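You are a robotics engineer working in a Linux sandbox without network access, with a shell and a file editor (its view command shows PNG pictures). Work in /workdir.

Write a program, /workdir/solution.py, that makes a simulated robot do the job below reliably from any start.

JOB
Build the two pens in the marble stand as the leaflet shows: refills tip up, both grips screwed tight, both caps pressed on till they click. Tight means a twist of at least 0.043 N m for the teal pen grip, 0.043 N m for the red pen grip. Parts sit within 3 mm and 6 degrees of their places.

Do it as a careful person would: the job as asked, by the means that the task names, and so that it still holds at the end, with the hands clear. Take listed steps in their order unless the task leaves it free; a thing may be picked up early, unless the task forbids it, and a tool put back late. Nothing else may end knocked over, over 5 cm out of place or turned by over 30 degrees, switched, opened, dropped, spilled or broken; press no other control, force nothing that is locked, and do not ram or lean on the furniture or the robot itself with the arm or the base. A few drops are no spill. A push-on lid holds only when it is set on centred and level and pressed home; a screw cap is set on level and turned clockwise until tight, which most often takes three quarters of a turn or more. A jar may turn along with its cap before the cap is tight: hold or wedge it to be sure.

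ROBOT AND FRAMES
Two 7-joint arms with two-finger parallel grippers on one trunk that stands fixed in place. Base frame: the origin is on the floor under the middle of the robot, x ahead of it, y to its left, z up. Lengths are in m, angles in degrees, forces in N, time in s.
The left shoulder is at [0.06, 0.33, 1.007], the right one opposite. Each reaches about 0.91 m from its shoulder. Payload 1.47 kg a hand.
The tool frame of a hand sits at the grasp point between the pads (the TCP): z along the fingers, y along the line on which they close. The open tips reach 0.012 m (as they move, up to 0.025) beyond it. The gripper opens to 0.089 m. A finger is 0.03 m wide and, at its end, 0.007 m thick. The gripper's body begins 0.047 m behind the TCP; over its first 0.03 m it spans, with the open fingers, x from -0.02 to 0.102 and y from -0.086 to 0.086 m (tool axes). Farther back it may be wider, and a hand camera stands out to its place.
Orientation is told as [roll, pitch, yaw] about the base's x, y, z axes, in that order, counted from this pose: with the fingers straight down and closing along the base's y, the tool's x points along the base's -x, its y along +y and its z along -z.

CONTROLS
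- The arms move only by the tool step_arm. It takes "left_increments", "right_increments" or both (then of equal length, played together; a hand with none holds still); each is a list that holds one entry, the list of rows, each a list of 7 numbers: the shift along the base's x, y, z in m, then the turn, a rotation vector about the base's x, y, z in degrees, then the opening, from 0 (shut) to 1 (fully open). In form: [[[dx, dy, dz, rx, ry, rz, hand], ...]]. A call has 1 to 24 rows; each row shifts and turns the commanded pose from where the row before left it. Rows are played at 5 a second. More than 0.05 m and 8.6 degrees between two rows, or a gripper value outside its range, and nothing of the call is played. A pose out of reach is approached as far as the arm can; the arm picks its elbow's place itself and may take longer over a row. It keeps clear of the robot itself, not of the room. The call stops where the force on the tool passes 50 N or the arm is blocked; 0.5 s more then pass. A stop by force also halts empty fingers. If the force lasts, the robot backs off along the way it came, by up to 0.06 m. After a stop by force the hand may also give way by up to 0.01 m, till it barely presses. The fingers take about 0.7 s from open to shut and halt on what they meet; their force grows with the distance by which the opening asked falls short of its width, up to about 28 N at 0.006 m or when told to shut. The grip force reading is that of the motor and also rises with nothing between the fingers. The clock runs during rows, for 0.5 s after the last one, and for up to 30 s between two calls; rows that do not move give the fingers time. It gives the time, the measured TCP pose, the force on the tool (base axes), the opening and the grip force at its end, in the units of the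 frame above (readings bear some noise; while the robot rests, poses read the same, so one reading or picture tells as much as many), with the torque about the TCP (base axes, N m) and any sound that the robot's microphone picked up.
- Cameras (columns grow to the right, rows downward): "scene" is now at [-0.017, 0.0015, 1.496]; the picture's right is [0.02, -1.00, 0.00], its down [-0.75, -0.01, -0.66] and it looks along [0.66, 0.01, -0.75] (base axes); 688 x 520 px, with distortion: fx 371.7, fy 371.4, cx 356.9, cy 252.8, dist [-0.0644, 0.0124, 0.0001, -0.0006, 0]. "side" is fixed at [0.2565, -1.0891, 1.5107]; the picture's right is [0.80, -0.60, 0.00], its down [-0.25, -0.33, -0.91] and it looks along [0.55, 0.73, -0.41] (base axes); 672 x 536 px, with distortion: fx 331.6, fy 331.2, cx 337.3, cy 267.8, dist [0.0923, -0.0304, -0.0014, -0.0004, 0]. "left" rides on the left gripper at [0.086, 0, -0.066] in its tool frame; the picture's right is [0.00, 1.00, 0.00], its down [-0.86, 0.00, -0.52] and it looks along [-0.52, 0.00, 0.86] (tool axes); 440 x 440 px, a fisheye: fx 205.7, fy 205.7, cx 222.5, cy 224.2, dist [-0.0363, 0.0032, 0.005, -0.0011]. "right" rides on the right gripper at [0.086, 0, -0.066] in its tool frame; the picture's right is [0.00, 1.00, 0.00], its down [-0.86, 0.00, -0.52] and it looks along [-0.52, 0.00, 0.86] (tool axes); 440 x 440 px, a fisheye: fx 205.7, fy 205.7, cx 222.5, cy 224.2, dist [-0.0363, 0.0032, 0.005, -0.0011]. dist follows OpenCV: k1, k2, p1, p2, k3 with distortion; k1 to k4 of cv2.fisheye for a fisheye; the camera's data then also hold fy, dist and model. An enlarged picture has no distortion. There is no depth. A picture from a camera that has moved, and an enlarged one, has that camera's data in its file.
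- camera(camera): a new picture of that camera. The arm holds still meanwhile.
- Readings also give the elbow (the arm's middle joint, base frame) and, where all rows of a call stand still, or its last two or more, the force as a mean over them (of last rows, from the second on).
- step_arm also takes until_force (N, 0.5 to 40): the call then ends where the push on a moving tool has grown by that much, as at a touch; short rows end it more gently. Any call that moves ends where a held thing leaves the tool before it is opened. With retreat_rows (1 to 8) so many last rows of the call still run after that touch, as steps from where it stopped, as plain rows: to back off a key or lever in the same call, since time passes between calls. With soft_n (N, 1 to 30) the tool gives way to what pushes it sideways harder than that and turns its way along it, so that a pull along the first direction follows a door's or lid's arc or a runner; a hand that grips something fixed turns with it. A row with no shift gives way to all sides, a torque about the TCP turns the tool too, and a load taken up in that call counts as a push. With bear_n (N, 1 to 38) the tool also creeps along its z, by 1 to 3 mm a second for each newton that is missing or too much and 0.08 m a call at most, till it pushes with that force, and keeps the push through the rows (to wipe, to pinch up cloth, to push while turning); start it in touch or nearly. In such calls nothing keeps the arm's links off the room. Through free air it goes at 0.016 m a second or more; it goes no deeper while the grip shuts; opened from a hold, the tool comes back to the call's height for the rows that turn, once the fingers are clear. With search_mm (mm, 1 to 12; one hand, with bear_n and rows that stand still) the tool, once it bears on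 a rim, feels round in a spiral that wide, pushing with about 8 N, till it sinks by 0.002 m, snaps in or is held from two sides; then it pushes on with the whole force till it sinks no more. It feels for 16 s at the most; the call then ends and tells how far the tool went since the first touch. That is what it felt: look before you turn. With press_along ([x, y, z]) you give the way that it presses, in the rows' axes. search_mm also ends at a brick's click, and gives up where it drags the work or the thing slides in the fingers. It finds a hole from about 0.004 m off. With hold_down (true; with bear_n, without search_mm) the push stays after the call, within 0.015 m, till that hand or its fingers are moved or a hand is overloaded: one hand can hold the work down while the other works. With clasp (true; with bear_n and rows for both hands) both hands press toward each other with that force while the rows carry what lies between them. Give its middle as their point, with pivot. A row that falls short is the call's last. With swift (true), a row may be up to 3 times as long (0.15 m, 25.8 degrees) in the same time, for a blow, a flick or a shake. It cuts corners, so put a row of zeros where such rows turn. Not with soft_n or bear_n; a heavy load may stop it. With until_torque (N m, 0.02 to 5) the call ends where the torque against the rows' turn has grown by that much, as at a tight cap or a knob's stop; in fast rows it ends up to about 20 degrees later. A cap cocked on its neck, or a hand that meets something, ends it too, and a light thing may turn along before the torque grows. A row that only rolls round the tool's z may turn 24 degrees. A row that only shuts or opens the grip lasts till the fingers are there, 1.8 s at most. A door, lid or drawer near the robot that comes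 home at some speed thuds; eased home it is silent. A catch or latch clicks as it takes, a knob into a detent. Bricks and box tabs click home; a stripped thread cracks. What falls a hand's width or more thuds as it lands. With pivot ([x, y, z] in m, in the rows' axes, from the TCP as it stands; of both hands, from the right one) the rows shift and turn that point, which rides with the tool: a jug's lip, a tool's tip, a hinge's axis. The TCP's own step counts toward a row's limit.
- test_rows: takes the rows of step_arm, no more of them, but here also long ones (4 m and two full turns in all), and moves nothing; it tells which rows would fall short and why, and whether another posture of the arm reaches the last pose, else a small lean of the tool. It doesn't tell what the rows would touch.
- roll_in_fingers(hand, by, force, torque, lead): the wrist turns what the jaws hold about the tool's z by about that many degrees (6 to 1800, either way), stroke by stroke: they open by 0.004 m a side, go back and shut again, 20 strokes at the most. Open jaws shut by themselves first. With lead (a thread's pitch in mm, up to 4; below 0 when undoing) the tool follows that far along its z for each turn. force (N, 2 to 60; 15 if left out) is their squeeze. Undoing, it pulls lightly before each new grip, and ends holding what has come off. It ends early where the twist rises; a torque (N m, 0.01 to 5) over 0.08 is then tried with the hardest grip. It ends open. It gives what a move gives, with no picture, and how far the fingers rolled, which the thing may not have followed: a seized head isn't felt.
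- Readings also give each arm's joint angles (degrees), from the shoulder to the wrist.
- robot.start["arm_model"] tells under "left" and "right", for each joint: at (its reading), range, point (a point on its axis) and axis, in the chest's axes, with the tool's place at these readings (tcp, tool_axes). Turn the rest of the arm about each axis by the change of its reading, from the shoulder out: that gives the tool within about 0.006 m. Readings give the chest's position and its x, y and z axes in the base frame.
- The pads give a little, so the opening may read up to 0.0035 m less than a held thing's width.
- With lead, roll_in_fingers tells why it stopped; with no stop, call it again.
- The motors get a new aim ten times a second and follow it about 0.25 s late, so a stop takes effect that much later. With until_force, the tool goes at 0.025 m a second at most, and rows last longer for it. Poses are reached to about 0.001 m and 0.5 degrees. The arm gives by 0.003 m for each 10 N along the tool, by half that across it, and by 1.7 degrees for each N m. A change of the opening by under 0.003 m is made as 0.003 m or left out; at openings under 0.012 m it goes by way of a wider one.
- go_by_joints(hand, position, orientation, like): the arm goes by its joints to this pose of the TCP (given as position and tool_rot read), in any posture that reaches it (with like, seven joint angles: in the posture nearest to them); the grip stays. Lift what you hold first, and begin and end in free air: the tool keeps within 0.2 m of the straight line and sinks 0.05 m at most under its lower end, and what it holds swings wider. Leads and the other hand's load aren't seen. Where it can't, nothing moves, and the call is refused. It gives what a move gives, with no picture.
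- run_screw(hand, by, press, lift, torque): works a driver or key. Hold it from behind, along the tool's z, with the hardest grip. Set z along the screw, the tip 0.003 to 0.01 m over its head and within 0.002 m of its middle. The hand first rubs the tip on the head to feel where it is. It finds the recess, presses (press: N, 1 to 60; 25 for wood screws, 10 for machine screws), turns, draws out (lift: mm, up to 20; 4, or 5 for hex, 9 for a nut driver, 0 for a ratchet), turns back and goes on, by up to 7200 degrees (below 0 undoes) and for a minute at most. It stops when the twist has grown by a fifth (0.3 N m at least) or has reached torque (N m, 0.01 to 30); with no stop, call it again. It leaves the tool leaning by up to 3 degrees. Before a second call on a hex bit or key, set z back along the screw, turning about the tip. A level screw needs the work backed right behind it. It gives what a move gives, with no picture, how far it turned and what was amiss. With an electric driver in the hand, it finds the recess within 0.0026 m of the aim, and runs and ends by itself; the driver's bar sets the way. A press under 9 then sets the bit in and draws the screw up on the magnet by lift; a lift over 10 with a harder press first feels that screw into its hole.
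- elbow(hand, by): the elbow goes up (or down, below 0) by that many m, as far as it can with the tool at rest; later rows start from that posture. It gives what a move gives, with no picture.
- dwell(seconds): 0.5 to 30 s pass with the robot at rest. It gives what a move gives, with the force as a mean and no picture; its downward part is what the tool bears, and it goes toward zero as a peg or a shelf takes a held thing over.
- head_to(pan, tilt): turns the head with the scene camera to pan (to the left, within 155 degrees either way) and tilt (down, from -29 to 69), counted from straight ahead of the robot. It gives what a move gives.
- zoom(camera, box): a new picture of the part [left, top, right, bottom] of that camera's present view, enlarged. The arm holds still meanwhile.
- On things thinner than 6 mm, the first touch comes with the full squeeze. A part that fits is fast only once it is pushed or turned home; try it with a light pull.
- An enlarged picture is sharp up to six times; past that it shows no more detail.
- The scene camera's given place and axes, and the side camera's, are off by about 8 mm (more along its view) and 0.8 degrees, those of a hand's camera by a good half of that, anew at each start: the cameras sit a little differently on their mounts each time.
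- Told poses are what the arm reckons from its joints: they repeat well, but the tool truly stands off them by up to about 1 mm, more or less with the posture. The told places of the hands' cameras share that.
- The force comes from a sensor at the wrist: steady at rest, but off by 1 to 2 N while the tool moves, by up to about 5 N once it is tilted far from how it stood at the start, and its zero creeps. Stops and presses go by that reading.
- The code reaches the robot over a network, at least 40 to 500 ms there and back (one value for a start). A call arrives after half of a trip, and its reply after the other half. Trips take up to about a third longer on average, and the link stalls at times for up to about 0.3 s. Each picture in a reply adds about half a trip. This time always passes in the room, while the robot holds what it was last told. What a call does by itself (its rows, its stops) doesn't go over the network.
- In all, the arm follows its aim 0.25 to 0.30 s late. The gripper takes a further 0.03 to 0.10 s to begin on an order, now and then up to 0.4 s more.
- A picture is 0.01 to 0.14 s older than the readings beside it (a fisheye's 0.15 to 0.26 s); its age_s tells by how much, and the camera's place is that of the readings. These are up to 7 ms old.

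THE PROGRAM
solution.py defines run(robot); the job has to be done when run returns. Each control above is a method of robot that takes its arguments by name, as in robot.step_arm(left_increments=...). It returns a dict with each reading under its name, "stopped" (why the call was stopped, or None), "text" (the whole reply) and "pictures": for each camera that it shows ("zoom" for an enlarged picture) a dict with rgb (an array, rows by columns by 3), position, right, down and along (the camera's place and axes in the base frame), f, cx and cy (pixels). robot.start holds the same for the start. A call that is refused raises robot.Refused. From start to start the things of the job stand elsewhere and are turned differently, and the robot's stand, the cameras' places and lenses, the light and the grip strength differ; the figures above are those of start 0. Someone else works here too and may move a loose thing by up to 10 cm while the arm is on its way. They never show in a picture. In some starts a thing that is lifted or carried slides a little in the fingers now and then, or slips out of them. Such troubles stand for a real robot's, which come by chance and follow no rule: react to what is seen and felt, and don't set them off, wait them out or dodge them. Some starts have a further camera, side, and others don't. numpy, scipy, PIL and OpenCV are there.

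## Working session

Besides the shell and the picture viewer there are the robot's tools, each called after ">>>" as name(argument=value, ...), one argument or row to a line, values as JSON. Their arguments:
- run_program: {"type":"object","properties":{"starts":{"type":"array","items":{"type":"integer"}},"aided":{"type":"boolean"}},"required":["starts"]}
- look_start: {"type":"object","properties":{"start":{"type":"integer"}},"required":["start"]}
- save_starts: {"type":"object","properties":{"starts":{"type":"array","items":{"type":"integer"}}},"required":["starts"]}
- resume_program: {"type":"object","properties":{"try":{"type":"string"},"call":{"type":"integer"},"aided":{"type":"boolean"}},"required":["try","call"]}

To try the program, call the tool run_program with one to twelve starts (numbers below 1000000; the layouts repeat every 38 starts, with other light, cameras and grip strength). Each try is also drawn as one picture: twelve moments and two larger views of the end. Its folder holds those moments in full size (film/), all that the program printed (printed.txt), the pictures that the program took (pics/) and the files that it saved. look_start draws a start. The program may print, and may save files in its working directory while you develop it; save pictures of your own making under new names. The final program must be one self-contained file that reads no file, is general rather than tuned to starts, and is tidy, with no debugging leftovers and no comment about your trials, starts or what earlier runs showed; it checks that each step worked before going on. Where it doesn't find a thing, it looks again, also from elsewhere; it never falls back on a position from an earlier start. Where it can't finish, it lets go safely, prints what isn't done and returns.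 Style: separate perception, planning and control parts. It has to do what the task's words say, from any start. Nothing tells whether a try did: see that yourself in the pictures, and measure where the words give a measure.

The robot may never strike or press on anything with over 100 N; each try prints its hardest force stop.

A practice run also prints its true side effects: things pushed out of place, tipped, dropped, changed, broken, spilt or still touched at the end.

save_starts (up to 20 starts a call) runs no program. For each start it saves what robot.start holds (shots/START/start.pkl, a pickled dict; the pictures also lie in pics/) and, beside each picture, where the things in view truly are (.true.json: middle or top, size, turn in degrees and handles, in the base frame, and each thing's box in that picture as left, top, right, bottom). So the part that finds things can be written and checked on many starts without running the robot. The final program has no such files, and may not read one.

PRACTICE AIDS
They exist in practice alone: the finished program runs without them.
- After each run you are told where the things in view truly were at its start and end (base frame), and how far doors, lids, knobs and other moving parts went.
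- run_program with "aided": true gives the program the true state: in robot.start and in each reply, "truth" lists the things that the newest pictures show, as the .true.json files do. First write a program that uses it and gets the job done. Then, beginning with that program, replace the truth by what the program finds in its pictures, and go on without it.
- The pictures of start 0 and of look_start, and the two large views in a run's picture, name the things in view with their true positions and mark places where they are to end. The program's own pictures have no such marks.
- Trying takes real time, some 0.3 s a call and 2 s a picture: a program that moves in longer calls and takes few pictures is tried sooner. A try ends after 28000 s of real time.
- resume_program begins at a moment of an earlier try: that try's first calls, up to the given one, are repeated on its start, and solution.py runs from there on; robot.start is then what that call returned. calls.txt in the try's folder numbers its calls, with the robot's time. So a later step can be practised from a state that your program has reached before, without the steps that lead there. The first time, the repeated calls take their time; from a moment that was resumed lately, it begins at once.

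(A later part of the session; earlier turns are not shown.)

```bash
cd /workdir && cat src/00_head.py src/10_geometry.py src/20_shapes.py src/25_world.py
```

```text
"""Builds two rollerball pens in the marble stand, following the leaflet.

Barrels, rings, refills, grips and caps are found with the hand cameras, which calibrate
themselves on the stand's sockets. The file runs from geometry through perception, planning
and control to the job itself. Lengths are in m and angles in degrees.
"""
import collections
import contextlib
import copy
import itertools
from dataclasses import dataclass, field, replace
from functools import cached_property, partial

import cv2
import numpy as np
from scipy.optimize import least_squares
from scipy.spatial.transform import Rotation


# ======================================================================================
# Geometry
# ======================================================================================

EX, EY, UP = np.eye(3)
SIDES = ('left', 'right')
COLOURS = ('teal', 'red')


class Trouble(Exception):
    """A step did not work out."""


def unit(v):
    v = np.asarray(v, float)
    return v / np.maximum(np.linalg.norm(v, axis=-1, keepdims=True), 1e-12)


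def ramp(values, low, high):
    return np.clip((values - low) / (high - low), 0, 1)


def cheapest(options):
    """Of (cost, ...) options the one with the least finite cost, or None."""
    return min((option for option in options if np.isfinite(option[0])), key=lambda option: option[0], default=None)


def turn(vector):
    """The rotation matrix (or matrices) of a rotation vector in degrees."""
    return Rotation.from_rotvec(np.asarray(vector, float), degrees=True).as_matrix()


def turn_vector(matrix):
    return Rotation.from_matrix(matrix).as_rotvec(degrees=True)


def wrap(angle, period=360.0):
    return (angle + period / 2) % period - period / 2


def heading(v):
    return float(np.degrees(np.arctan2(v[1], v[0])))


def level(angle):
    """The level unit vector with this heading."""
    return np.array([np.cos(np.radians(angle)), np.sin(np.radians(angle)), 0.0])


def angle_between(a, b):
    return float(np.degrees(np.arccos(np.clip(unit(a) @ unit(b), -1, 1))))


def swing(a, b):
    """The smallest rotation that takes direction a to direction b."""
    return turn(unit(np.cross(a, b)) * angle_between(a, b))


def apart(a, b):
    """The level distance between two points."""
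    return float(np.hypot(a[0] - b[0], a[1] - b[1]))


@dataclass(frozen=True)
class Pose:
    p: np.ndarray
    R: np.ndarray = field(default_factory=lambda: np.eye(3))

    def __matmul__(self, other):
        return Pose(self.p + self.R @ other.p, self.R @ other.R)

    def __call__(self, points):
        return np.asarray(points, float) @ self.R.T + self.p

    @property
    def inverse(self):
        return Pose(-self.R.T @ self.p, self.R.T)

    @property
    def axis(self):
        return self.R[:, 2]

    @property
    def yaw(self):
        return heading(self.R[:, 0])

    def at(self, height):
        """The point so far along the z axis."""
        return self.p + height * self.axis

    def shifted(self, shift):
        return Pose(self.p + shift, self.R)

    def turned(self, rotation, about):
        return Pose(about + rotation @ (self.p - about), rotation @ self.R)

    def toward(self, other, share):
        rotation = turn(share * turn_vector(other.R @ self.R.T))
        return Pose(self.p + share * (other.p - self.p), rotation @ self.R)

    def gap(self, other):
        """Distance and angle to another pose."""
        return (float(np.linalg.norm(other.p - self.p)),
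                float(np.linalg.norm(turn_vector(other.R @ self.R.T))))

    def near(self, other, distance, angle):
        return all(np.array(self.gap(other)) <= (distance, angle))


def upright(point, yaw=0.0):
    return Pose(np.array(point, float), turn(UP * yaw))


def lying(point, axis):
    """A pose with its z axis along a direction, its y axis level and its x axis downward."""
    left = unit(np.cross(UP, axis))
    return Pose(np.array(point, float), np.array([np.cross(left, unit(axis)), left, unit(axis)]).T)


def tool_axes(azimuth, tilt):
    """Tool axes with the fingers leaning from straight down toward a heading, the camera on
    the upper side and the closing line level."""
    return turn(UP * azimuth) @ turn(-EY * tilt) @ np.diag([1.0, -1.0, -1.0])


TOLD_ZERO = np.diag([-1.0, 1.0, -1.0])


def axes_from_told(angles):
    return Rotation.from_euler('xyz', angles, degrees=True).as_matrix() @ TOLD_ZERO


def told_from_axes(axes):
    return Rotation.from_matrix(axes @ TOLD_ZERO.T).as_euler('xyz', degrees=True).tolist()

# ======================================================================================
# Shapes of the things and of the gripper
# ======================================================================================

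@dataclass(frozen=True)
class Band:
    """A slice of a thing along its z axis: a cone or tube, round or hexagonal."""
    z0: float
    z1: float
    r0: float
    r1: float
    bore: float = 0.0
    hexagonal: bool = False

    def contains(self, points):
        x, y, z = np.moveaxis(points, -1, 0)
        radius = np.hypot(x, y)
        outward = np.maximum(abs(y), 0.5 * abs(y) + 0.866 * abs(x)) if self.hexagonal else radius
        limit = self.r0 + (self.r1 - self.r0) * (z - self.z0) / (self.z1 - self.z0)
        return (z > self.z0) & (z < self.z1) & (outward < limit - 1e-4) & (radius >= self.bore)

    def skin(self, spacing=0.004):
        shares = np.linspace(0, 1, 2 + int((self.z1 - self.z0) / spacing))
        around = np.array([level(a) * (1.155 if self.hexagonal and a % 60 == 0 else 1) for a in range(0, 360, 30)])
        return np.vstack([(self.r0 + s * (self.r1 - self.r0)) * around + (self.z0 + s * (self.z1 - self.z0)) * UP
                          for s in shares])


@dataclass(frozen=True)
class Block:
    """A box between two corners."""
    low: tuple
    high: tuple

    def contains(self, points):
        return np.all((points > np.array(self.low) + 2e-4) & (points < np.array(self.high) - 2e-4), axis=-1)

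    def skin(self, spacing=0.005):
        x, y, z = (np.linspace(a, b, 2 + int((b - a) / spacing)) for a, b in zip(self.low, self.high))
        grid = np.stack(np.meshgrid(x, y, z, indexing='ij'), -1)
        inside = np.zeros(grid.shape[:3], bool)
        inside[1:-1, 1:-1, :-1] = True
        return grid[~inside]

    def outline(self):
        """The edges round the top."""
        (x0, y0, _), (x1, y1, z) = self.low, self.high
        return polygon([(x0, y0, z), (x1, y0, z), (x1, y1, z), (x0, y1, z)])

    def uprights(self):
        return tuple((np.r_[corner[:2], self.low[2]], corner) for corner, _ in self.outline())


@dataclass(frozen=True, eq=False)
class Shape:
    """A thing in its own frame. A part has its origin at its foot, and its z axis points to
    the end that is on top in the finished pen."""
    body: tuple
    circles: tuple = ()     # (radius, height[, x, y]) of round edges that show in a picture
    flanks: tuple = ()      # bands whose outline shows in a picture
    lines: tuple = ()       # (start, end) of straight edges that show in a picture
    painted: tuple = ()     # (band, tint) of what is coloured; no tint stands for the pen's colour

    def contains(self, points):
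        return np.any([piece.contains(points) for piece in self.body], axis=0)

    @cached_property
    def skin(self):
        """Points spread over the outside."""
        return np.vstack([piece.skin() for piece in self.body])

    @cached_property
    def length(self):
        return float(self.skin[:, 2].max())

    def edges(self, eye, spacing):
        """Points and tangents of the edges, as seen from an eye in the thing's frame."""
        points, tangents = [], []
        for radius, height, *middle in self.circles:
            a = np.linspace(0, 2 * np.pi, int(np.clip(2 * np.pi * radius / spacing, 12, 100)), False)
            points.append(np.c_[radius * np.cos(a), radius * np.sin(a), 0 * a] + [*(middle or (0, 0)), height])
            tangents.append(np.c_[-np.sin(a), np.cos(a), 0 * a])
        lines = list(self.lines)
        for band in self.flanks:
            slope = (band.r1 - band.r0) / (band.z1 - band.z0)
            cosine = (band.r0 + slope * (eye[2] - band.z0)) / max(np.hypot(*eye[:2]), 1e-9)
            if abs(cosine) < 1:
                for sign in (-1, 1):
                    out = level(heading(eye) + sign * np.degrees(np.arccos(cosine)))
                    lines.append((band.r0 * out + band.z0 * UP, band.r1 * out + band.z1 * UP))
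        for start, end in lines:
            seen_length = np.linalg.norm(np.cross(end - start, unit(eye - (start + end) / 2)))
            count = int(np.clip(seen_length / spacing, 2, 40))
            points.append(start + np.outer((np.arange(count) + 0.5) / count, end - start))
            tangents.append(np.tile(unit(end - start), (count, 1)))
        return np.vstack(points), np.vstack(tangents)

    def paint(self, eye, colour):
        """(tint, points that face the eye) for each coloured band."""
        return [(tint or colour, np.array([1.02 * band.r0 * level(heading(eye) + a) + z * UP for a in (-40, -20, 20, 40)
                                           for z in np.linspace(band.z0, band.z1, 9)[1:-1]]))
                for band, tint in self.painted]


def polygon(corners):
    corners = np.array(corners, float)
    return tuple(zip(corners, np.roll(corners, -1, axis=0)))


def hexagon(apothem, height):
    return polygon([apothem / 0.866 * level(60 * k) + height * UP for k in range(6)])


SHOULDER = 0.088            # height of a barrel's shoulder, on which the ring rests
HEX_BODY = Band(0, SHOULDER, 0.0085, 0.0085, hexagonal=True)
NECK = Band(SHOULDER, 0.096, 0.0068, 0.0068, 0.0053)
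NECK_RIMS = ((0.00533, NECK.z1), (0.00625, NECK.z1))
BARREL = Shape((HEX_BODY, NECK), NECK_RIMS, (NECK,),
               hexagon(0.0085, SHOULDER) + hexagon(0.0085, 0)
               + tuple((a, a + SHOULDER * UP) for a, _ in hexagon(0.0085, 0)), ((HEX_BODY, None),))
BARREL_TOP = Shape(BARREL.body, NECK_RIMS, (), hexagon(0.0085, SHOULDER))

RING_BAND = Band(0, 0.008, 0.0093, 0.0093, 0.0075)
RING = Shape((RING_BAND,), ((0.0093, 0.008), (0.0075, 0.008), (0.0093, 0.0)), (RING_BAND,))

REFILL_BANDS = (Band(0, 0.103, 0.003, 0.003), Band(0.103, 0.107, 0.003, 0.0012),
                Band(0.107, 0.123, 0.0012, 0.0012), Band(0.123, 0.126, 0.0012, 0.0005))
REFILL = Shape(REFILL_BANDS, ((0.003, 0.0), (0.003, 0.006)), REFILL_BANDS, (), ((Band(0, 0.006, 0.003, 0.003), 'blue'),))

GRIP_BANDS = (Band(0, 0.007, 0.005, 0.005), Band(0.007, 0.0085, 0.0083, 0.0076),
              Band(0.0085, 0.0285, 0.00595, 0.00595), Band(0.0285, 0.038, 0.00595, 0.00295))
GRIP = Shape(GRIP_BANDS, ((0.0082, 0.0079), (0.00755, 0.0085), (0.006, 0.0285), (0.0029, 0.038), (0.0018, 0.038)),
             GRIP_BANDS[:1] + GRIP_BANDS[2:], (), ((GRIP_BANDS[2], None),))

CAP_BANDS = (Band(0, 0.044, 0.0085, 0.0085), Band(0.044, 0.0465, 0.0085, 0.0085), Band(0.0465, 0.048, 0.0085, 0.005))
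CAP = Shape(CAP_BANDS, ((0.0085, 0.0), (0.0085, 0.044), (0.0085, 0.0465)), CAP_BANDS[:1], (),
            ((CAP_BANDS[0], None), (CAP_BANDS[1], 'gold')))
CLIP_BAR = Block((0.0085, -0.00175, 0.013), (0.0106, 0.00175, 0.0455))      # on the cap's +x side
CLIP = Shape(CAP_BANDS + (CLIP_BAR,), (), (), CLIP_BAR.outline() + CLIP_BAR.uprights()[1:3])

# The stand, rack, board and leaflet have their origins on the table and x toward their backs.
STAND_TOP = 0.040
SOCKET_FLOOR = 0.008
SOCKET_PLACES = {'teal': 0.045 * EY, 'red': -0.045 * EY}
COLLAR = 0.015
STAND_BLOCK = Block((-0.040, -0.085, 0), (0.040, 0.085, STAND_TOP))
STAND = Shape((STAND_BLOCK,), tuple((COLLAR, STAND_TOP, *p[:2]) for p in SOCKET_PLACES.values()), (),
              STAND_BLOCK.outline())
SOCKET = Shape((Band(-0.001, 0, COLLAR, COLLAR, COLLAR),), ((COLLAR, 0.0),), (), hexagon(0.0088, 0))

RACK_BLOCK = Block((-0.080, -0.048, 0), (0.080, 0.048, 0.028))
RACK = Shape((RACK_BLOCK,), (), (), RACK_BLOCK.outline())

PEG_TOPS = tuple((x, y, z) for x, z in ((-0.030, 0.015), (0.030, 0.024)) for y in (-0.026, 0.026))
BOARD_BLOCK = Block((-0.055, -0.048, 0), (0.055, 0.048, 0.012))
BOARD = Shape((BOARD_BLOCK, *(Block((x - 0.005, y - 0.005, 0.012), (x + 0.005, y + 0.005, z)) for x, y, z in PEG_TOPS)),
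              tuple((0.0055, z, x, y) for x, y, z in PEG_TOPS), (), BOARD_BLOCK.outline())

LEAFLET_TOP = np.array([0.13, 0, 0.265])    # the sheet leans back from its lower edge to here
LEAFLET_CORNERS = [-0.21 * EY + 0.6 * LEAFLET_TOP, -0.21 * EY, 0.21 * EY, 0.21 * EY + 0.6 * LEAFLET_TOP]
LEAFLET_SHEET = np.array([s * LEAFLET_TOP + y * EY for s in np.linspace(0, 1, 21) for y in np.linspace(-0.21, 0.21, 36)])
LEAFLET = Shape((Block((0, -0.21, 0), (0.193, 0.21, 0.001)),), (), (), polygon(LEAFLET_CORNERS)[:3])

FULL_OPENING = 0.089
PAD_HALF_WIDTH = 0.016
CAMERA_MOUNT = Pose(np.array([0.086, 0, -0.066]),
                    np.array([[0, 1, 0], [-0.8562, 0, -0.5167], [-0.5167, 0, 0.8562]]).T)


def tip_reach(opening):
    """How far the finger tips stand beyond the TCP; the linkage swings them as they open."""
    return np.sqrt(0.055 ** 2 - (opening / 2 - 0.009) ** 2) - 0.030


def gripper_boxes(opening):
    """The hand as boxes (low corner, high corner) in the tool frame, mirrored in y."""
    pad, tip = opening / 2, tip_reach(opening)
    knuckle = 0.062 + 0.27 * opening
    return np.array([
        [(-0.016, pad, tip - 0.010), (0.016, pad + 0.007, tip)],
        [(-0.016, pad, tip - 0.042), (0.016, pad + 0.013, tip - 0.010)],
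        [(-0.014, pad + 0.002, -0.047), (0.014, pad + 0.022, tip - 0.042)],
        [(-0.014, pad + 0.002, -0.050), (0.014, knuckle - 0.012, tip - 0.052)],
        [(-0.014, 0.030, -0.085), (0.014, knuckle, tip - 0.062)],
        [(-0.020, 0, -0.062), (0.030, 0.052, -0.047)],
        [(-0.026, 0, -0.085), (0.034, 0.052, -0.062)],
        [(-0.038, 0, -0.160), (0.038, 0.052, -0.085)],
        [(-0.056, 0, -0.127), (-0.030, 0.019, -0.083)],
        [(0.030, 0, -0.130), (0.080, 0.010, -0.070)],
        [(0.068, 0, -0.098), (0.110, 0.020, -0.058)],
        [(-0.050, 0, -0.300), (0.050, 0.050, -0.160)]])


def box_distances(points, boxes):
    """Distances of tool-frame points from each of the mirrored boxes."""
    points = np.array(points, np.float32)
    points[..., 1] = abs(points[..., 1])
    boxes = boxes.astype(np.float32)
    squares = sum(np.maximum(np.maximum(boxes[:, 0, k] - points[..., k, None], points[..., k, None] - boxes[:, 1, k]), 0) ** 2
                  for k in range(3))
    return np.sqrt(squares)


def box_corners(boxes):
    return np.array([(x, side * y, z) for box in boxes for x in box[:, 0] for y in box[:, 1]
                     for z in box[:, 2] for side in (-1, 1)])


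# ======================================================================================
# What is known of the parts and where things are
# ======================================================================================

@dataclass(frozen=True, eq=False)
class Kind:
    """One kind of pen part. Heights in the pen count from the socket's floor."""
    name: str
    shape: Shape
    widths: tuple           # least and most between the pads
    seat: float             # height of its foot in the finished pen
    entry: float            # height at which its foot meets the pen on the way down
    engaged: float          # with its foot lower than this it may be let go
    pad_limit: float        # the pads that bring it have to stay above this height
    standing_holds: tuple   # heights on the part for the pads' lowest corner, the best first
    lying_holds: tuple      # the same for the middle of the pads, when it lies
    coloured: bool = False
    slot: tuple = ()        # x and z of its foot in the rack
    travel: float = 0.0     # how far above its seat it rests until it is screwed or pressed

    @property
    def radius(self):
        return self.widths[0] / 2


BARRELS = Kind('barrel', BARREL, (0.017, 0.0197), 0.0, 0.032, 0.014, 0.035, (0.067, 0.076, 0.052),
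               (0.066, 0.054, 0.042), True, (0.055, 0.006))
RINGS = Kind('ring', RING, (0.0186, 0.019), SHOULDER, NECK.z1, 0.0925, 0.089, (0.0015,), (0.014,))
REFILLS = Kind('refill', REFILL, (0.006, 0.006), 0.005, NECK.z1, 0.060, 0.0975, (0.088, 0.075),
               (0.086, 0.072, 0.058), False, (0.0, 0.006))
GRIPS = Kind('grip', GRIP, (0.0115, 0.0122), 0.089, 0.131, 0.0945, 0.0975, (0.011,), (0.027, 0.031), True,
             (-0.055, 0.021), 0.003)
CAPS = Kind('cap', CAP, (0.017, 0.0192), 0.098, 0.131, 0.116, 0.0975, (0.016,),
            (0.026, 0.021, 0.031, 0.016, 0.036, 0.011, 0.040), True, (), 0.002)
KINDS = (BARRELS, RINGS, REFILLS, GRIPS, CAPS)      # in the leaflet's order
RACK_COLUMNS = (0.026, -0.026)


@dataclass(eq=False)
class Part:
    kind: Kind
    colour: str             # None for rings and refills, which suit either pen
    pose: Pose

    @property
    def middle(self):
        return self.pose.at(self.kind.shape.length / 2)

    @property
    def stands(self):
        return self.pose.axis[2] > 0.8

    @property
    def skin(self):
        return self.pose(self.kind.shape.skin)


class Scene:
    """The poses of the things on the table; None for one that has not been seen."""

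    def __init__(self):
        self.stand = self.leaflet = self.rack = self.board = None
        self.loose, self.in_hand = [], []
        self.pens = {colour: [] for colour in COLOURS}
        self.failed_grasps = []

    @property
    def table(self):
        return self.stand.p[2]

    def in_pen(self, colour, height):
        """The pose of a part whose foot is at this height in a pen."""
        return self.stand @ upright(SOCKET_PLACES[colour] + (SOCKET_FLOOR + height) * UP)

    def move_stand(self, pose):
        for part in itertools.chain(*self.pens.values()):
            part.pose = pose @ self.stand.inverse @ part.pose
        self.stand = pose

    def has(self, kind, colour):
        return any(part.kind is kind for part in self.pens[colour])

    def supply(self, kind, colour):
        return [part for part in self.loose if part.kind is kind and part.colour in (colour, None)]

    def missing(self, kind, colour=None):
        """How many parts of a kind, or of that colour, are neither in a pen, nor in a hand, nor found."""
        pens = [colour] if colour else COLOURS
        found = [part for part in self.loose + self.in_hand if part.kind is kind and (not colour or part.colour == colour)]
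        return sum(not self.has(kind, pen) for pen in pens) - len(found)

    def with_part(self, old, new):
        """A copy of the scene in which one loose part is another."""
        scene = copy.copy(self)
        scene.loose = [new if part is old else part for part in self.loose]
        return scene

    def fixtures(self):
        return [(shape, pose) for shape, pose in ((STAND, self.stand), (RACK, self.rack), (BOARD, self.board)) if pose]

    def solids(self, without=()):
        parts = self.loose + [part for pen in self.pens.values() for part in pen]
        return self.fixtures() + [(part.kind.shape, part.pose) for part in parts if part not in without]

    def leaflet_sheet(self):
        """Points on the leaflet; while it is unseen, wherever it may be behind the stand."""
        if self.leaflet:
            return self.leaflet(LEAFLET_SHEET)
        return self.stand(LEAFLET_SHEET + 0.06 * EX)

    def obstacles(self, without=()):
        return np.vstack([pose(shape.skin) for shape, pose in self.solids(without)] + [self.leaflet_sheet()])

    def ceiling(self):
        """The height above which nothing but the leaflet stands, even with the next parts in the pens."""
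        coming = KINDS[:1 + max(2, *map(len, self.pens.values()))]
        return max([pose(shape.skin)[:, 2].max() for shape, pose in self.solids()]
                   + [self.table + SOCKET_FLOOR + kind.seat + kind.travel + kind.shape.length for kind in coming])

    def support(self, point):
        """The height of what a thing at this place would rest on."""
        tops = [shape.body[0].high[2] for shape, pose in self.fixtures()
                if shape.body[0].contains(np.r_[pose.inverse(point)[:2], 0.005])]
        return self.table + max(tops, default=0.0)
```

```bash
cd /workdir && cat src/70_control.py src/75_workshop.py
```

```text
# ======================================================================================
# Control: one hand with its camera
# ======================================================================================

class Link:
    """The robot and its latest readings."""

    def __init__(self, robot):
        self.robot = robot
        self.readings = robot.start

    def call(self, control, **arguments):
        try:
            reply = getattr(self.robot, control)(**arguments)
        except self.robot.Refused as refusal:
            raise Trouble(f'{control} was refused: {refusal}') from refusal
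        if 'left_position' in reply:
            self.readings = reply
        return reply


class Hand:
    """Moves one arm and takes pictures with its camera. `aim` mirrors the commanded pose."""

    def __init__(self, link, side):
        self.link, self.side = link, side
        self.arm = ArmModel(link.readings, side)
        self.lens = link.readings['pictures'][side]
        self.correction = Pose(np.zeros(3))     # of the camera's place on its mount
        self.offset = np.zeros(3)               # makes its readings agree with the other hand's
        self.aim = self.pose
        self.asked = self.opening

    def reading(self, name):
        return np.array(self.link.readings[f'{self.side}_{name}'], float)

    @property
    def pose(self):
        return Pose(self.reading('position') + self.offset, axes_from_told(self.reading('tool_rot')))

    @property
    def opening(self):
        return float(self.reading('opening'))

    @property
    def force(self):
        return self.reading('contact_force')

    def play(self, poses, **options):
        """Plays poses as rows, with the opening last asked for, and gives the last reply."""
        for first in range(0, len(poses), 24):
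            line = [self.aim, *poses[first:first + 24]]
            rows = [[*map(float, b.p - a.p), *map(float, turn_vector(b.R @ a.R.T)), min(self.asked / FULL_OPENING, 1.0)]
                    for a, b in zip(line[:-1], line[1:])]
            reply = self.link.call('step_arm', **{f'{self.side}_increments': [rows]}, **options)
            self.aim = self.pose if 'bear_n' in options else self.nearest_on(line) if reply['stopped'] else line[-1]
            if reply['stopped']:
                break
        return reply

    def nearest_on(self, line):
        """The pose along a line of poses that lies nearest to the tool."""
        poses = [a.toward(b, share) for a, b in zip(line[:-1], line[1:]) for share in np.linspace(0, 1, 11)]
        return min(poses, key=lambda pose: np.hypot(*(np.array(pose.gap(self.pose)) * [1, 0.001])))

    def cut(self, poses, pace, spin=8.0):
        """Straight stretches through poses, cut into steps of at most a pace and a spin."""
        steps, last = [], self.aim
        for pose in poses:
            distance, angle = last.gap(pose)
            count = int(np.ceil(max(distance / pace, angle / spin, 1e-6)))
            steps += [last.toward(pose, (k + 1) / count) for k in range(count)]
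            last = pose
        return steps

    def move(self, *poses, pace=0.025):
        """Moves through free air."""
        reply = self.play(self.cut(poses + poses[-1:], pace))
        if not reply['stopped'] and not self.pose.near(poses[-1], 0.0015, 0.7):
            self.aim = self.pose
            reply = self.play(self.cut(poses[-1:] * 2, pace))
        if reply['stopped'] or not self.pose.near(poses[-1], 0.005, 2.5):
            self.aim = self.pose
            raise Trouble(f"the {self.side} hand did not arrive: {reply['stopped'] or 'it fell short'}")

    def follow(self, legs):
        """Moves along the legs of a route, and pauses at its corners so as not to cut them."""
        poses = []
        for leg in legs:
            if not leg[0].near(leg[-1], 0.0005, 0.2):
                poses += leg[1:] + leg[-1:]
        if poses:
            self.move(*poses[:-1], pace=0.04)

    def settle(self, goal, tolerance=0.0005):
        """Nudges the tool toward a goal while it reads more than a level tolerance off."""
        for _ in range(2):
            miss = goal.p - self.pose.p
            if np.hypot(*miss[:2]) > tolerance or abs(miss[2]) > 0.001:
                self.play([self.aim.shifted(0.7 * miss)] * 2)

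    def feel_down(self, depth, force, pace=0.002):
        """Goes down by a depth unless it meets a force first; tells whether it met one."""
        return bool(self.play(self.cut([self.aim.shifted(-depth * UP)], pace), until_force=force)['stopped'])

    def search_down(self, width):
        """Feels round in a spiral for the hole that the held part has just missed."""
        self.play([self.aim] * 3, bear_n=8, search_mm=1000 * width, press_along=[0, 0, -1])

    def push(self, limit):
        """Pushes straight down, harder and harder up to a force, until a click is heard; tells whether it was."""
        start, zero, clicked = self.pose, self.force[2], False
        for _ in range(20):
            drift = (self.pose.p - start.p) * [1, 1, 0]
            reply = self.play(self.cut([self.aim.shifted(-0.0025 * UP - drift)] * 2, 0.001))
            clicked = bool(reply.get('heard'))
            if clicked or reply['stopped'] or self.force[2] - zero > limit or self.pose.p[2] < start.p[2] - 0.012:
                break
        self.play(self.cut([start], 0.005))
        return clicked

    def grip(self, opening):
        self.asked = opening
        self.play([self.aim] * 2)

    def raise_elbow(self):
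        """Brings the elbow back up, as it wanders with the moves; not while a roll holds it aside."""
        posture, elbow = self.arm.posture(self.pose), self.reading('elbow')
        if posture.roll < 45 and np.linalg.norm(posture.elbow - elbow) > 0.07:
            with contextlib.suppress(Trouble):
                self.link.call('elbow', hand=self.side, by=float(posture.elbow[2] - elbow[2] + 0.01))

    def swing_to(self, pose, joints):
        """Goes to a pose by the joints, to take up a new posture."""
        self.link.call('go_by_joints', hand=self.side, position=(pose.p - self.offset).tolist(),
                       orientation=told_from_axes(pose.R), like=[float(q) for q in joints])
        self.aim = self.pose

    def fisheye_pixels(self, points):
        local = (self.pose @ CAMERA_MOUNT @ self.correction).inverse(points)
        off_axis = np.hypot(local[:, 0], local[:, 1]) + 1e-9
        angle = np.arctan2(off_axis, local[:, 2])
        bent = angle * (1 + sum(k * angle ** (2 * n + 2) for n, k in enumerate(self.lens['dist'])))
        return np.array([self.lens['cx'], self.lens['cy']]) + local[:, :2] * (self.lens['f'] * bent / off_axis)[:, None]

    def look(self, points, margin=0.012):
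        """An enlarged picture that shows these points with a margin round them."""
        points = np.atleast_2d(points)
        pixels = self.fisheye_pixels(np.vstack([points + margin * d for d in np.vstack([np.eye(3), -np.eye(3)])]))
        size = np.array(self.lens['rgb'].shape[1::-1])
        half = float(np.clip(np.ptp(pixels, axis=0).max() / 2, 34, 130))
        middle = np.clip((pixels.min(axis=0) + pixels.max(axis=0)) / 2, half, size - half)
        box = [int(round(v)) for v in (*(middle - half), *(middle + half))]
        picture = self.link.call('zoom', camera=self.side, box=box)['pictures']['zoom']
        axes = Rotation.from_matrix(np.array([picture['right'], picture['down'], picture['along']]).T).as_matrix()
        camera = Pose(picture['position'] + self.offset, axes).toward(self.pose @ CAMERA_MOUNT, 0.5)
        return View(picture['rgb'], picture['f'], (picture['cx'], picture['cy']), camera @ self.correction,
                    camera @ CAMERA_MOUNT.inverse, self.opening)


# ======================================================================================
# Control: both hands at the table
# ======================================================================================

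TABLE_GUESS = 0.74          # only starts the search; the height is measured on the stand
LOOKOUTS = ((-0.15, 0.16, 0.32), (-0.07, 0.22, 0.30), (-0.24, 0.13, 0.28))      # from the stand, to either side
HIGH = 1.12                 # at this height the hands clear everything on the tables


@dataclass
class Load:
    """A part in a hand."""
    hand: Hand
    part: Part
    held: Pose              # its pose in the tool frame
    width: float            # the opening read when it was gripped


class Workshop:
    """Moves the hands about the table, looks at it, and takes things up and puts them down."""

    def __init__(self, robot):
        link = Link(robot)
        self.hands = {side: Hand(link, side) for side in SIDES}
        self.arms = [hand.arm for hand in self.hands.values()]
        self.scene = Scene()
        self.load = None
        self.lookouts = itertools.cycle(LOOKOUTS)

    def outline(self, hand):
        """Points of what a hand holds, in its tool frame."""
        return [self.load.held(self.load.part.kind.shape.skin)] if self.load and self.load.hand is hand else []

    def travel(self, hand, goal, opening=None):
        """Goes over the things to a pose; the fingers take a new opening on the way, once aloft."""
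        opening = hand.asked if opening is None else opening
        up, across, down = route(self.scene, hand.arm, hand.aim, goal, max(hand.asked, opening), self.outline(hand))
        if abs(opening - hand.asked) < 0.001:
            hand.follow([up, across])
        else:
            hand.follow([up])
            hand.asked = opening
            hand.follow([across])
            if abs(hand.opening - opening) > 0.002:
                hand.grip(opening)
        hand.raise_elbow()
        hand.follow([down])

    def parking(self, hand):
        return in_plane(hand.arm, [0.36, 0.46 * np.sign(hand.arm.shoulder[1]), HIGH], 12)

    def take_over(self, side):
        """Gets the other hand out of the way and gives this one."""
        other = self.hands[SIDES[side == 'left']]
        if other.pose.gap(self.parking(other))[0] > 0.02:
            self.travel(other, self.parking(other))
        return self.hands[side]

    def get_ready(self):
        """Raises both hands and brings the arms into a posture with the elbows up."""
        for hand in self.hands.values():
            hand.move(hand.arm.within_reach(hand.aim.shifted(UP * (HIGH + 0.01 - hand.aim.p[2]))), pace=0.04)
        waiting = sorted(self.hands.values(), key=lambda hand: abs(hand.pose.p[1]))
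        for (x, y), hand in itertools.product(((0.45, 0.30), (0.48, 0.22), (0.42, 0.40)), list(waiting)):
            pose = in_plane(hand.arm, [x, y * np.sign(hand.arm.shoulder[1]), HIGH + 0.01], 15)
            if hand in waiting:
                with contextlib.suppress(Trouble):
                    hand.swing_to(pose, [hand.arm.bearing(pose.p), -20, 0, 115, 0, 70, 0])
                    waiting.remove(hand)
        for hand in waiting:
            hand.move(*traverse(hand.arm, hand.aim, self.parking(hand))[1:], pace=0.04)

    def overhead(self, hand, low, high, table):
        """An overhead view of a stretch of the table, from where the hand is."""
        ys = np.linspace(low[1], high[1], 1 + round((high[1] - low[1]) / 0.3))
        tiles = [hand.look([(x, y, table) for x in (low[0], high[0]) for y in pair], 0.008) for pair in zip(ys[:-1], ys[1:])]
        return overhead_view(tiles, low, high, table)

    def find_stand(self):
        """Looks for the stand with either hand, from several places."""
        for (x, y), hand in itertools.product(((0.50, 0.17), (0.58, 0.25), (0.42, 0.14)), self.hands.values()):
            pose = hand.arm.within_reach(in_plane(hand.arm, [x, y * np.sign(hand.arm.shoulder[1]), HIGH], 15))
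            hand.move(*traverse(hand.arm, hand.aim, pose)[1:], pace=0.04)
            self.scene.stand = find_stand([self.overhead(hand, (0.45, -0.33), (0.95, 0.33), TABLE_GUESS)], TABLE_GUESS)
            if self.scene.stand:
                return
        raise Trouble('the stand was not found')

    def feel_height(self, hand, point):
        """The height at which the shut finger tips meet a surface near a point; None if they don't."""
        tool = plan_touch([hand.arm], point)[1]
        hand.move(tool.shifted(0.006 * UP))
        hand.settle(tool.shifted(0.006 * UP))
        return point[2] + hand.pose.p[2] - tool.p[2] if hand.feel_down(0.012, 2, pace=0.001) else None

    def feel_stand(self, hand, middle):
        """The height of the stand's top, felt in front of its middle."""
        point = middle - 0.02 * self.scene.stand.R[:, 0]
        above = plan_touch([hand.arm], point)[1].shifted(0.02 * UP)
        self.travel(hand, above, 0.0)
        height = self.feel_height(hand, point)
        self.travel(hand, aloft(self.scene, hand.arm, above, FULL_OPENING), FULL_OPENING)
        if not height:
            raise Trouble(f'the {hand.side} hand did not feel the stand')
        return height

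    def calibrate(self, hand):
        """Finds how a hand's camera sits on its mount; gives the stand's pose as that hand sees it."""
        scene, fits = self.scene, ([], [])
        hand.correction = Pose(np.zeros(3))
        top = scene.stand.at(STAND_TOP)
        for tilt, roll, back in ((30, 0, 0.02), (18, 55, 0.02), (8, 0, 0.06), (18, -55, 0.02), (45, 0, 0.02)):
            pose = in_plane(hand.arm, top - back * level(hand.arm.bearing(top)), tilt, roll)
            self.travel(hand, aloft(scene, hand.arm, pose, FULL_OPENING))
            view = hand.look([scene.stand(place + STAND_TOP * UP) for place in SOCKET_PLACES.values()], 0.035)
            for found, fit in zip(fits, find_sockets(view, scene.stand)):
                found += [fit] if fit.quality > 0.7 else []
        if min(map(len, fits)) < 3:
            raise Trouble(f'the {hand.side} camera did not see the sockets')
        middle = np.mean(calibrate_camera(fits)[1], axis=0)
        correction, (teal, red), scatter = calibrate_camera(fits, self.feel_stand(hand, middle))
        if scatter > 4 or abs(apart(teal, red) - apart(*SOCKET_PLACES.values())) > 0.002:
            raise Trouble(f'the views of the {hand.side} camera do not agree')
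        hand.correction = correction
        return upright((teal + red) / 2 - STAND_TOP * UP, heading(teal - red) - 90)

    def calibrate_both(self):
        """Calibrates both cameras, and makes both hands agree on the stand's place."""
        seen = {}
        for side in SIDES:
            self.scene.stand = seen[side] = self.calibrate(self.take_over(side))
        if seen['left'].gap(seen['right'])[0] > 0.005:
            raise Trouble("the hands do not agree on the stand's place")
        self.scene.stand = seen['left'].toward(seen['right'], 0.5)
        for side, hand in self.hands.items():
            hand.offset = self.scene.stand.p - seen[side].p
            hand.aim = hand.aim.shifted(hand.offset)

    def close_up(self, place, reach):
        hands = sorted(self.hands.values(), key=lambda hand: apart(hand.pose.p, place))
        return [hand.look(place, reach) for hand in hands]

    def survey(self):
        """Looks over the whole table with both hands; from other places while parts are missing."""
        scene = self.scene
        for x, y, height in itertools.islice(self.lookouts, len(LOOKOUTS)):
            for hand in sorted(self.hands.values(), key=lambda hand: abs(hand.pose.p[1])):
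                point = scene.stand([x, y * np.sign(hand.arm.shoulder[1]), height])
                point[1] = np.sign(hand.arm.shoulder[1]) * max(np.sign(hand.arm.shoulder[1]) * point[1], 0.08)
                self.travel(hand, aloft(scene, hand.arm, in_plane(hand.arm, point, 18), hand.asked, self.outline(hand)))
            low, high = scene.stand.p[:2] + (-0.26, -0.31), scene.stand.p[:2] + (0.17, 0.36)
            views = [self.overhead(hand, low, high, scene.table) for hand in self.hands.values()]
            scene.in_hand = [self.load.part] if self.load else []
            survey(scene, views, self.close_up)
            if all(scene.missing(kind) <= 0 for kind in KINDS):
                return

    def refind(self, hand, part, span):
        pose = refind(hand.look(part.skin, span + 0.006), self.scene, part, span)
        if not pose:
            raise Trouble(f'the {part.kind.name} is not where it was')
        part.pose = pose

    def hover(self, hand, tool, part, opening):
        """The pose above a grasp at which the finger tips clear the part."""
        tips = tool(box_corners(gripper_boxes(opening)[:1]))[:, 2].min()
        return hand.arm.within_reach(tool.shifted(UP * (part.skin[:, 2].max() + 0.012 - tips)), 0.004)

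    def approach(self, pick):
        """Looks at a part from above and from close by; tells whether the pick still holds good."""
        hand, part = self.take_over(pick.side), pick.part
        self.travel(hand, aloft(self.scene, hand.arm, pick.tool, pick.opening), pick.opening)
        self.refind(hand, part, 0.008)
        hand.follow([climb(hand.arm, self.hover(hand, pick.tool, part, pick.opening), hand.aim)[::-1]])
        self.refind(hand, part, 0.003)
        return still_possible(self.scene, hand.arm, pick)

    def take(self, pick):
        """Grips the part that the hand has approached, and lifts it a little."""
        hand, part = self.hands[pick.side], pick.part
        self.scene.failed_grasps.append(pick.tool)
        self.lower_fingers(hand, pick)
        tool = hand.pose
        hand.grip(0)
        if not part.kind.widths[0] - 0.004 < hand.opening < pick.width + 0.002:
            hand.grip(pick.opening)
            raise Trouble(f'the fingers did not close on the {part.kind.name}')
        held = tool.inverse @ part.pose
        self.load = Load(hand, part, held.shifted(-EY * held.at(part.kind.shape.length / 2)[1]), hand.opening)
        self.scene.loose.remove(part)
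        self.scene.failed_grasps.pop()
        hand.move(hand.aim.shifted(0.025 * UP), pace=0.005)
        self.check_load()

    def lower_fingers(self, hand, pick):
        """Brings the open fingers down round a part; round a low one until they touch what it lies on."""
        tool = pick.tool
        above = self.hover(hand, tool, pick.part, pick.opening)
        hand.move(above)
        tips = tool(box_corners(gripper_boxes(pick.opening)[:1]))[:, 2].min()
        touching = tips - self.scene.support(pick.part.middle) < 0.0025
        met = hand.feel_down(above.p[2] - tool.p[2] - 0.004, 3, pace=0.004)
        if not met:
            hand.settle(tool.shifted(0.004 * UP))
            met = hand.feel_down(0.008 if touching else 0.004, 3, pace=0.001)
        if met:
            hand.move(hand.aim.shifted(TIP_HEIGHT * UP))
        if hand.pose.p[2] > tool.p[2] + 0.0025:
            raise Trouble(f'the fingers met something beside the {pick.part.kind.name}')

    def check_load(self):
        if self.load.hand.opening < self.load.width - 0.0035:
            name, self.load = self.load.part.kind.name, None
            raise Trouble(f'the {name} slipped out of the fingers')

    def let_go(self, opening):
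        """Opens the fingers and gives the part that they held."""
        load, self.load = self.load, None
        load.part.pose = load.hand.pose @ load.held
        load.hand.grip(opening)
        return load.part

    def put_down(self, rest):
        """Sets the load down on the table in a pose."""
        load = self.load
        self.travel(load.hand, (rest @ load.held.inverse).shifted(0.03 * UP))
        self.check_load()
        load.hand.feel_down(0.045, 3, pace=0.004)
        self.let_go(load.width + 0.016).pose = rest
        self.scene.loose.append(load.part)

    def inspect(self, hand, colour, low, high):
        """Yields slanting views of a stretch of a pen, each from another side."""
        ends = [self.scene.in_pen(colour, height).p for height in (low, high)]
        for tool in viewpoints(self.scene, hand.arm, np.mean(ends, axis=0), hand.asked)[:3]:
            self.travel(hand, tool)
            yield hand.look(ends, 0.02)
```

```bash
cd /workdir && cat src/80_job.py
```

```text
# ======================================================================================
# The job
# ======================================================================================

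TIGHT = 0.07                # N m; the twist asked for, and room for the sensor's error
THREAD = 1100               # about how far a grip turns before it is tight
SOCKET_PLAY = 5.0           # how far tightening turns a barrel in its socket
HARDEST_PUSH = 43           # N
ATTEMPTS = 6


@dataclass(frozen=True)
class Step:
    action: object
    kind: Kind
    colour: str
    outcome: str

    def __str__(self):
        return f"the {self.colour} pen's {self.kind.name} {self.outcome}"


class Job:
    """The leaflet's steps, each checked, and tried again after a fresh look if it goes wrong."""

    def __init__(self, robot):
        self.shop = Workshop(robot)
        self.scene = self.shop.scene
        self.done = set()
        self.unsure = False     # of what the last try at a step has left on the pen
        finishes = {GRIPS: [(self.screw, 'screwed tight')],
                    CAPS: [(self.turn_clip, 'turned to the front'), (self.press, 'pressed on'),
                           (self.check_clip, 'checked for its clip')]}
        self.steps = [Step(action, kind, colour, outcome) for kind, colour in itertools.product(KINDS, COLOURS)
                      for action, outcome in [(self.fit, 'put in place'), *finishes.get(kind, [])]]

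    def steps_left(self):
        return [step for step in self.steps if step not in self.done]

    def prepare(self):
        self.shop.get_ready()
        for _ in range(ATTEMPTS):
            try:
                self.shop.find_stand()
                return self.shop.calibrate_both()
            except Trouble as trouble:
                print(f'Trouble with getting ready: {trouble}.')
        raise Trouble('the cameras could not be calibrated')

    def work(self):
        self.prepare()
        failures, surveyed = collections.Counter(), False
        while self.steps_left():
            step = self.steps_left()[0]
            try:
                if not surveyed:
                    self.recover(step, failures[step])
                    surveyed = True
                step.action(step.kind, step.colour)
                self.done.add(step)
                self.unsure = False
            except Trouble as trouble:
                print(f'Trouble with getting {step}: {trouble}.')
                failures[step] += 1
                surveyed, self.unsure = False, True
                if failures[step] == ATTEMPTS:
                    return

    def recover(self, step, failures):
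        """Frees empty fingers, looks over the table, and puts a load down that keeps failing."""
        shop = self.shop
        with contextlib.suppress(Trouble):
            if shop.load:
                shop.check_load()
        for hand in shop.hands.values():
            if not shop.outline(hand) and hand.asked == 0:
                hand.grip(hand.opening + 0.012)
        shop.survey()
        if shop.load and failures > 1:
            self.put_aside(step.colour)

    def put_aside(self, colour):
        shop, load = self.shop, self.shop.load
        rest = plan_putting(self.scene, shop.arms, load.hand.side, load.part, load.held, colour)
        if not rest:
            raise Trouble(f'there is no room to put the {load.part.kind.name} down')
        shop.take_over(load.hand.side)
        shop.put_down(rest)

    def finish(self):
        """Lets go of anything that is still held, and takes the hands away."""
        shop = self.shop
        if shop.load:
            with contextlib.suppress(Trouble):
                self.put_aside(None)
        for hand in shop.hands.values():
            with contextlib.suppress(Trouble):
                if not shop.outline(hand) and hand.asked == 0:
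                    hand.grip(hand.opening + 0.012)
                if self.scene.stand:
                    shop.travel(hand, shop.parking(hand))

    # ---- putting a part in place ----

    def fit(self, kind, colour):
        """Puts a part into a pen, and takes it up again if it is then seen to sit too high."""
        shop, scene = self.shop, self.scene
        place, own = kind.seat + kind.travel, colour if kind.coloured else None
        height = self.height_on_pen(kind, colour, place) if self.unsure and not shop.load else None
        for _ in range(3):
            if height and height > place + 0.002:
                scene.loose.append(Part(kind, own, scene.in_pen(colour, height)))
                self.pick_up(scene.loose[-1:], colour)
            elif height is not None:
                return scene.pens[colour].append(Part(kind, own, scene.in_pen(colour, place)))
            elif not shop.load:
                self.pick_up(scene.supply(kind, colour), colour)
            if not any(self.insert(colour) for _ in range(3)):
                raise Trouble('it does not go in')
            shop.let_go(kind.widths[1] + 0.012)
            height = self.height_on_pen(kind, colour, place)
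            if height is None:
                break
        raise Trouble('it is not seen in its place')

    def pick_up(self, parts, colour):
        """Takes one of these parts for a pen; a part that lies awkwardly is first shifted."""
        shop = self.shop
        if not parts:
            raise Trouble('the part was not found')
        for _ in range(4):
            pick = plan_pick(self.scene, shop.arms, parts, colour)
            pick, rest = (pick, None) if pick else plan_shift(self.scene, shop.arms, parts, colour)
            if not pick:
                break
            if shop.approach(pick):
                shop.take(pick)
                if not rest:
                    return
                shop.put_down(rest)
        raise Trouble('no hand can get at the part')

    def line_up(self, colour):
        """Holds the load beside a pen's mouth, and measures both in one picture. Gives the pose
        that the part would have on the socket's floor."""
        shop, scene, load = self.shop, self.scene, self.shop.load
        hand, kind = shop.take_over(load.hand.side), load.part.kind
        placing = plan_placing(scene, hand.arm, load.part, load.held, colour)
        if not placing:
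            raise Trouble('the hand cannot bring it to the pen')
        over = scene.in_pen(colour, kind.entry + HOVER) @ upright(np.zeros(3), placing[1])
        tool = over @ load.held.inverse
        forward = unit(np.cross(UP, tool.R[:, 1]))
        shop.travel(hand, tool.shifted(forward * (-0.022 if forward @ ((tool @ CAMERA_MOUNT).p - over.p) > -0.015 else 0.022)))
        shop.check_load()
        guess = hand.pose @ load.held
        mouth = scene.in_pen(colour, min(kind.entry, NECK.z1)).p
        views = [hand.look([guess.p, guess.at(min(kind.shape.length, CAP.length)), mouth], 0.018)]
        if kind.shape.length > CAP.length:
            views.append(hand.look([guess.p, guess.at(kind.shape.length)], 0.016))
        pose = find_in_hand(views, kind, views[0].tool @ load.held, scene.solids())
        if not pose:
            raise Trouble('it is not seen in the fingers')
        load.held = views[0].tool.inverse @ pose
        floor = find_pen(views[0], scene, colour, {BARRELS: SOCKET, CAPS: RING}.get(kind, BARREL_TOP), [(kind.shape, pose)])
        if floor is None:
            raise Trouble('the pen is not where it was')
        return Pose(floor, over.R)

    def insert(self, colour):
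        """Lowers the load into a pen, feeling for the mouth if it misses; tells whether it went in."""
        floor, load = self.line_up(colour), self.shop.load
        hand, kind = load.hand, load.part.kind
        tool = floor.shifted((kind.entry + 0.003) * UP) @ load.held.inverse
        hand.move(tool.shifted((HOVER - 0.003) * UP), pace=0.01)
        if not hand.feel_down(HOVER - 0.003, 3, pace=0.004):
            hand.settle(tool)

        def height():
            return (hand.pose @ load.held).p[2] - floor.p[2]

        low = release_height(kind, load.held) - 0.002
        for attempt in range(3):
            if attempt:
                hand.search_down(0.003)
            hand.feel_down(max(height() - low, 0), 3)
            self.shop.check_load()
            if height() < kind.engaged:
                return True
        return False

    def inspector(self, colour):
        """The hand that is at the stand; if neither is, the one on that pen's side."""
        pen = self.scene.in_pen(colour, 0).p
        return self.shop.take_over(min(self.shop.hands.values(), key=lambda hand: apart(hand.pose.p, pen)).side)

    def height_on_pen(self, kind, colour, expected):
        """How high the foot of a part is seen in a pen, or None. A height that is more than
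        expected has to be borne out from other sides."""
        low, heights = STAND_TOP - SOCKET_FLOOR if kind is BARRELS else SHOULDER, []
        for view in self.shop.inspect(self.inspector(colour), colour, low, kind.seat + kind.shape.length):
            height = find_on_pen(view, self.scene, colour, kind)
            heights += [] if height is None else [height]
            if heights and np.mean(heights) < expected + 0.0012:
                break
        return float(np.median(heights)) if heights else None

    # ---- turning and pressing a part on its pen ----

    def pinpoint(self, hand, colour):
        """The foot of the top part of a pen, from where the hand is. A part that has come off
        has to be put in place anew."""
        part = self.scene.pens[colour][-1]
        foot = find_top_part(hand.look(part.skin, 0.008), self.scene, part)
        if foot is None:
            self.doubt(colour)
        return foot

    def doubt(self, colour):
        part = self.scene.pens[colour].pop()
        self.done -= {step for step in self.steps if step.kind is part.kind and step.colour == colour}
        raise Trouble(f'the {part.kind.name} is not seen on the pen')

    def reach_for(self, hand, sweep, colour, azimuth):
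        """Brings the open fingers round the top part of a pen, and gives that part's foot."""
        shop, part = self.shop, self.scene.pens[colour][-1]
        shop.travel(hand, shop.hover(hand, sweep.tool(part.pose.p, azimuth), part, sweep.opening), sweep.opening)
        foot = self.pinpoint(hand, colour)
        tool = sweep.tool(foot, azimuth)
        above = shop.hover(hand, tool, part, sweep.opening)
        hand.move(above)
        if hand.feel_down(above.p[2] - tool.p[2], 4, pace=0.004):
            raise Trouble('the fingers met something on the pen')
        hand.settle(tool)
        return foot

    def clasp(self, hand, kind):
        hand.grip(0)
        if not kind.widths[0] - 0.004 < hand.opening < kind.widths[1] + 0.002:
            raise Trouble(f'the fingers did not close on the {kind.name}')

    def screw(self, kind, colour):
        """Turns the grip stroke by stroke, until two strokes in a row meet the full twist at once."""
        part = self.scene.pens[colour][-1]
        sweep = plan_sweep(self.scene, self.shop.arms, part, colour)
        hand, step = self.shop.take_over(sweep.side), 8 if sweep.tilt else 20
        foot = self.reach_for(hand, sweep, colour, sweep.high)
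        turned = firm = 0
        while True:
            self.clasp(hand, kind)
            hand.play([hand.aim.shifted(-0.001 * UP)])
            met = turned > THREAD and hand.play(sweep.arc(hand.aim, foot, sweep.high - 30, 3), until_torque=TIGHT)['stopped']
            firm, end = (firm + 1, sweep.high - 45) if met else (0, sweep.low)
            hand.play(sweep.arc(hand.aim, foot, end, 5 if met else step))
            turned += sweep.high - end
            if firm == 2:
                break
            hand.grip(sweep.opening)
            if turned > 2 * THREAD:
                raise Trouble('it does not get tight')
            hand.play(sweep.arc(hand.aim, foot, sweep.high, step) + [sweep.tool(foot, sweep.high)])
            hand.settle(sweep.tool(foot, sweep.high), 0.0007)
        hand.play(sweep.arc(hand.aim, foot, end + SOCKET_PLAY, 2.5))
        hand.grip(sweep.opening)
        height = self.height_on_pen(kind, colour, kind.seat)
        if height is None or height > kind.seat + 0.0015:
            raise Trouble('it is not down on its seat')
        part.pose = self.scene.in_pen(colour, kind.seat)

    def clip_heading(self, hand, colour):
        part = self.scene.pens[colour][-1]
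        for view in self.shop.inspect(hand, colour, SHOULDER, CAPS.seat + CAP.length):
            foot = find_top_part(view, self.scene, part)
            if foot is not None:
                return find_clip(view, upright(foot), colour)
        self.doubt(colour)

    def turn_clip(self, kind, colour, tolerance=2.5):
        """Turns a cap on its pen until its clip faces the front."""
        sweep = plan_sweep(self.scene, self.shop.arms, self.scene.pens[colour][-1], colour)
        for _ in range(7):
            clip = self.clip_heading(self.inspector(colour), colour)
            error = wrap(self.scene.stand.yaw + 180 - clip)
            if abs(error) < tolerance:
                return
            hand = self.shop.take_over(sweep.side)
            azimuth, end = sweep.stroke_for(clip, error)
            foot = self.reach_for(hand, sweep, colour, azimuth)
            self.clasp(hand, kind)
            hand.play(sweep.arc(hand.aim, foot, end, 6))
            hand.grip(sweep.opening)
        raise Trouble('the clip does not come to the front')

    def check_clip(self, kind, colour):
        self.turn_clip(kind, colour, 4.5)

    def press(self, kind, colour):
        """Presses a cap on with the shut finger tips till it clicks, and feels whether it is home."""
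        shop, part = self.shop, self.scene.pens[colour][-1]
        side, tool = plan_touch(shop.arms, part.pose.at(CAP.length))
        hand = shop.take_over(side)
        shop.travel(hand, tool.shifted(0.025 * UP), 0.035)
        top = self.pinpoint(hand, colour) + CAP.length * UP
        hand.grip(0)
        if not shop.feel_height(hand, top):
            self.doubt(colour)
        clicked = hand.push(HARDEST_PUSH)
        home, height = self.scene.in_pen(colour, kind.seat), shop.feel_height(hand, top)
        if not height or height > home.at(CAP.length)[2] + (0.0015 if clicked else 0.0008):
            raise Trouble('it did not click home')
        part.pose = home


def run(robot):
    job = Job(robot)
    try:
        job.work()
    except Trouble as trouble:
        print(f'Stopped: {trouble}.')
    job.finish()
    for step in job.steps_left():
        print(f'Not done: {step}.')
```

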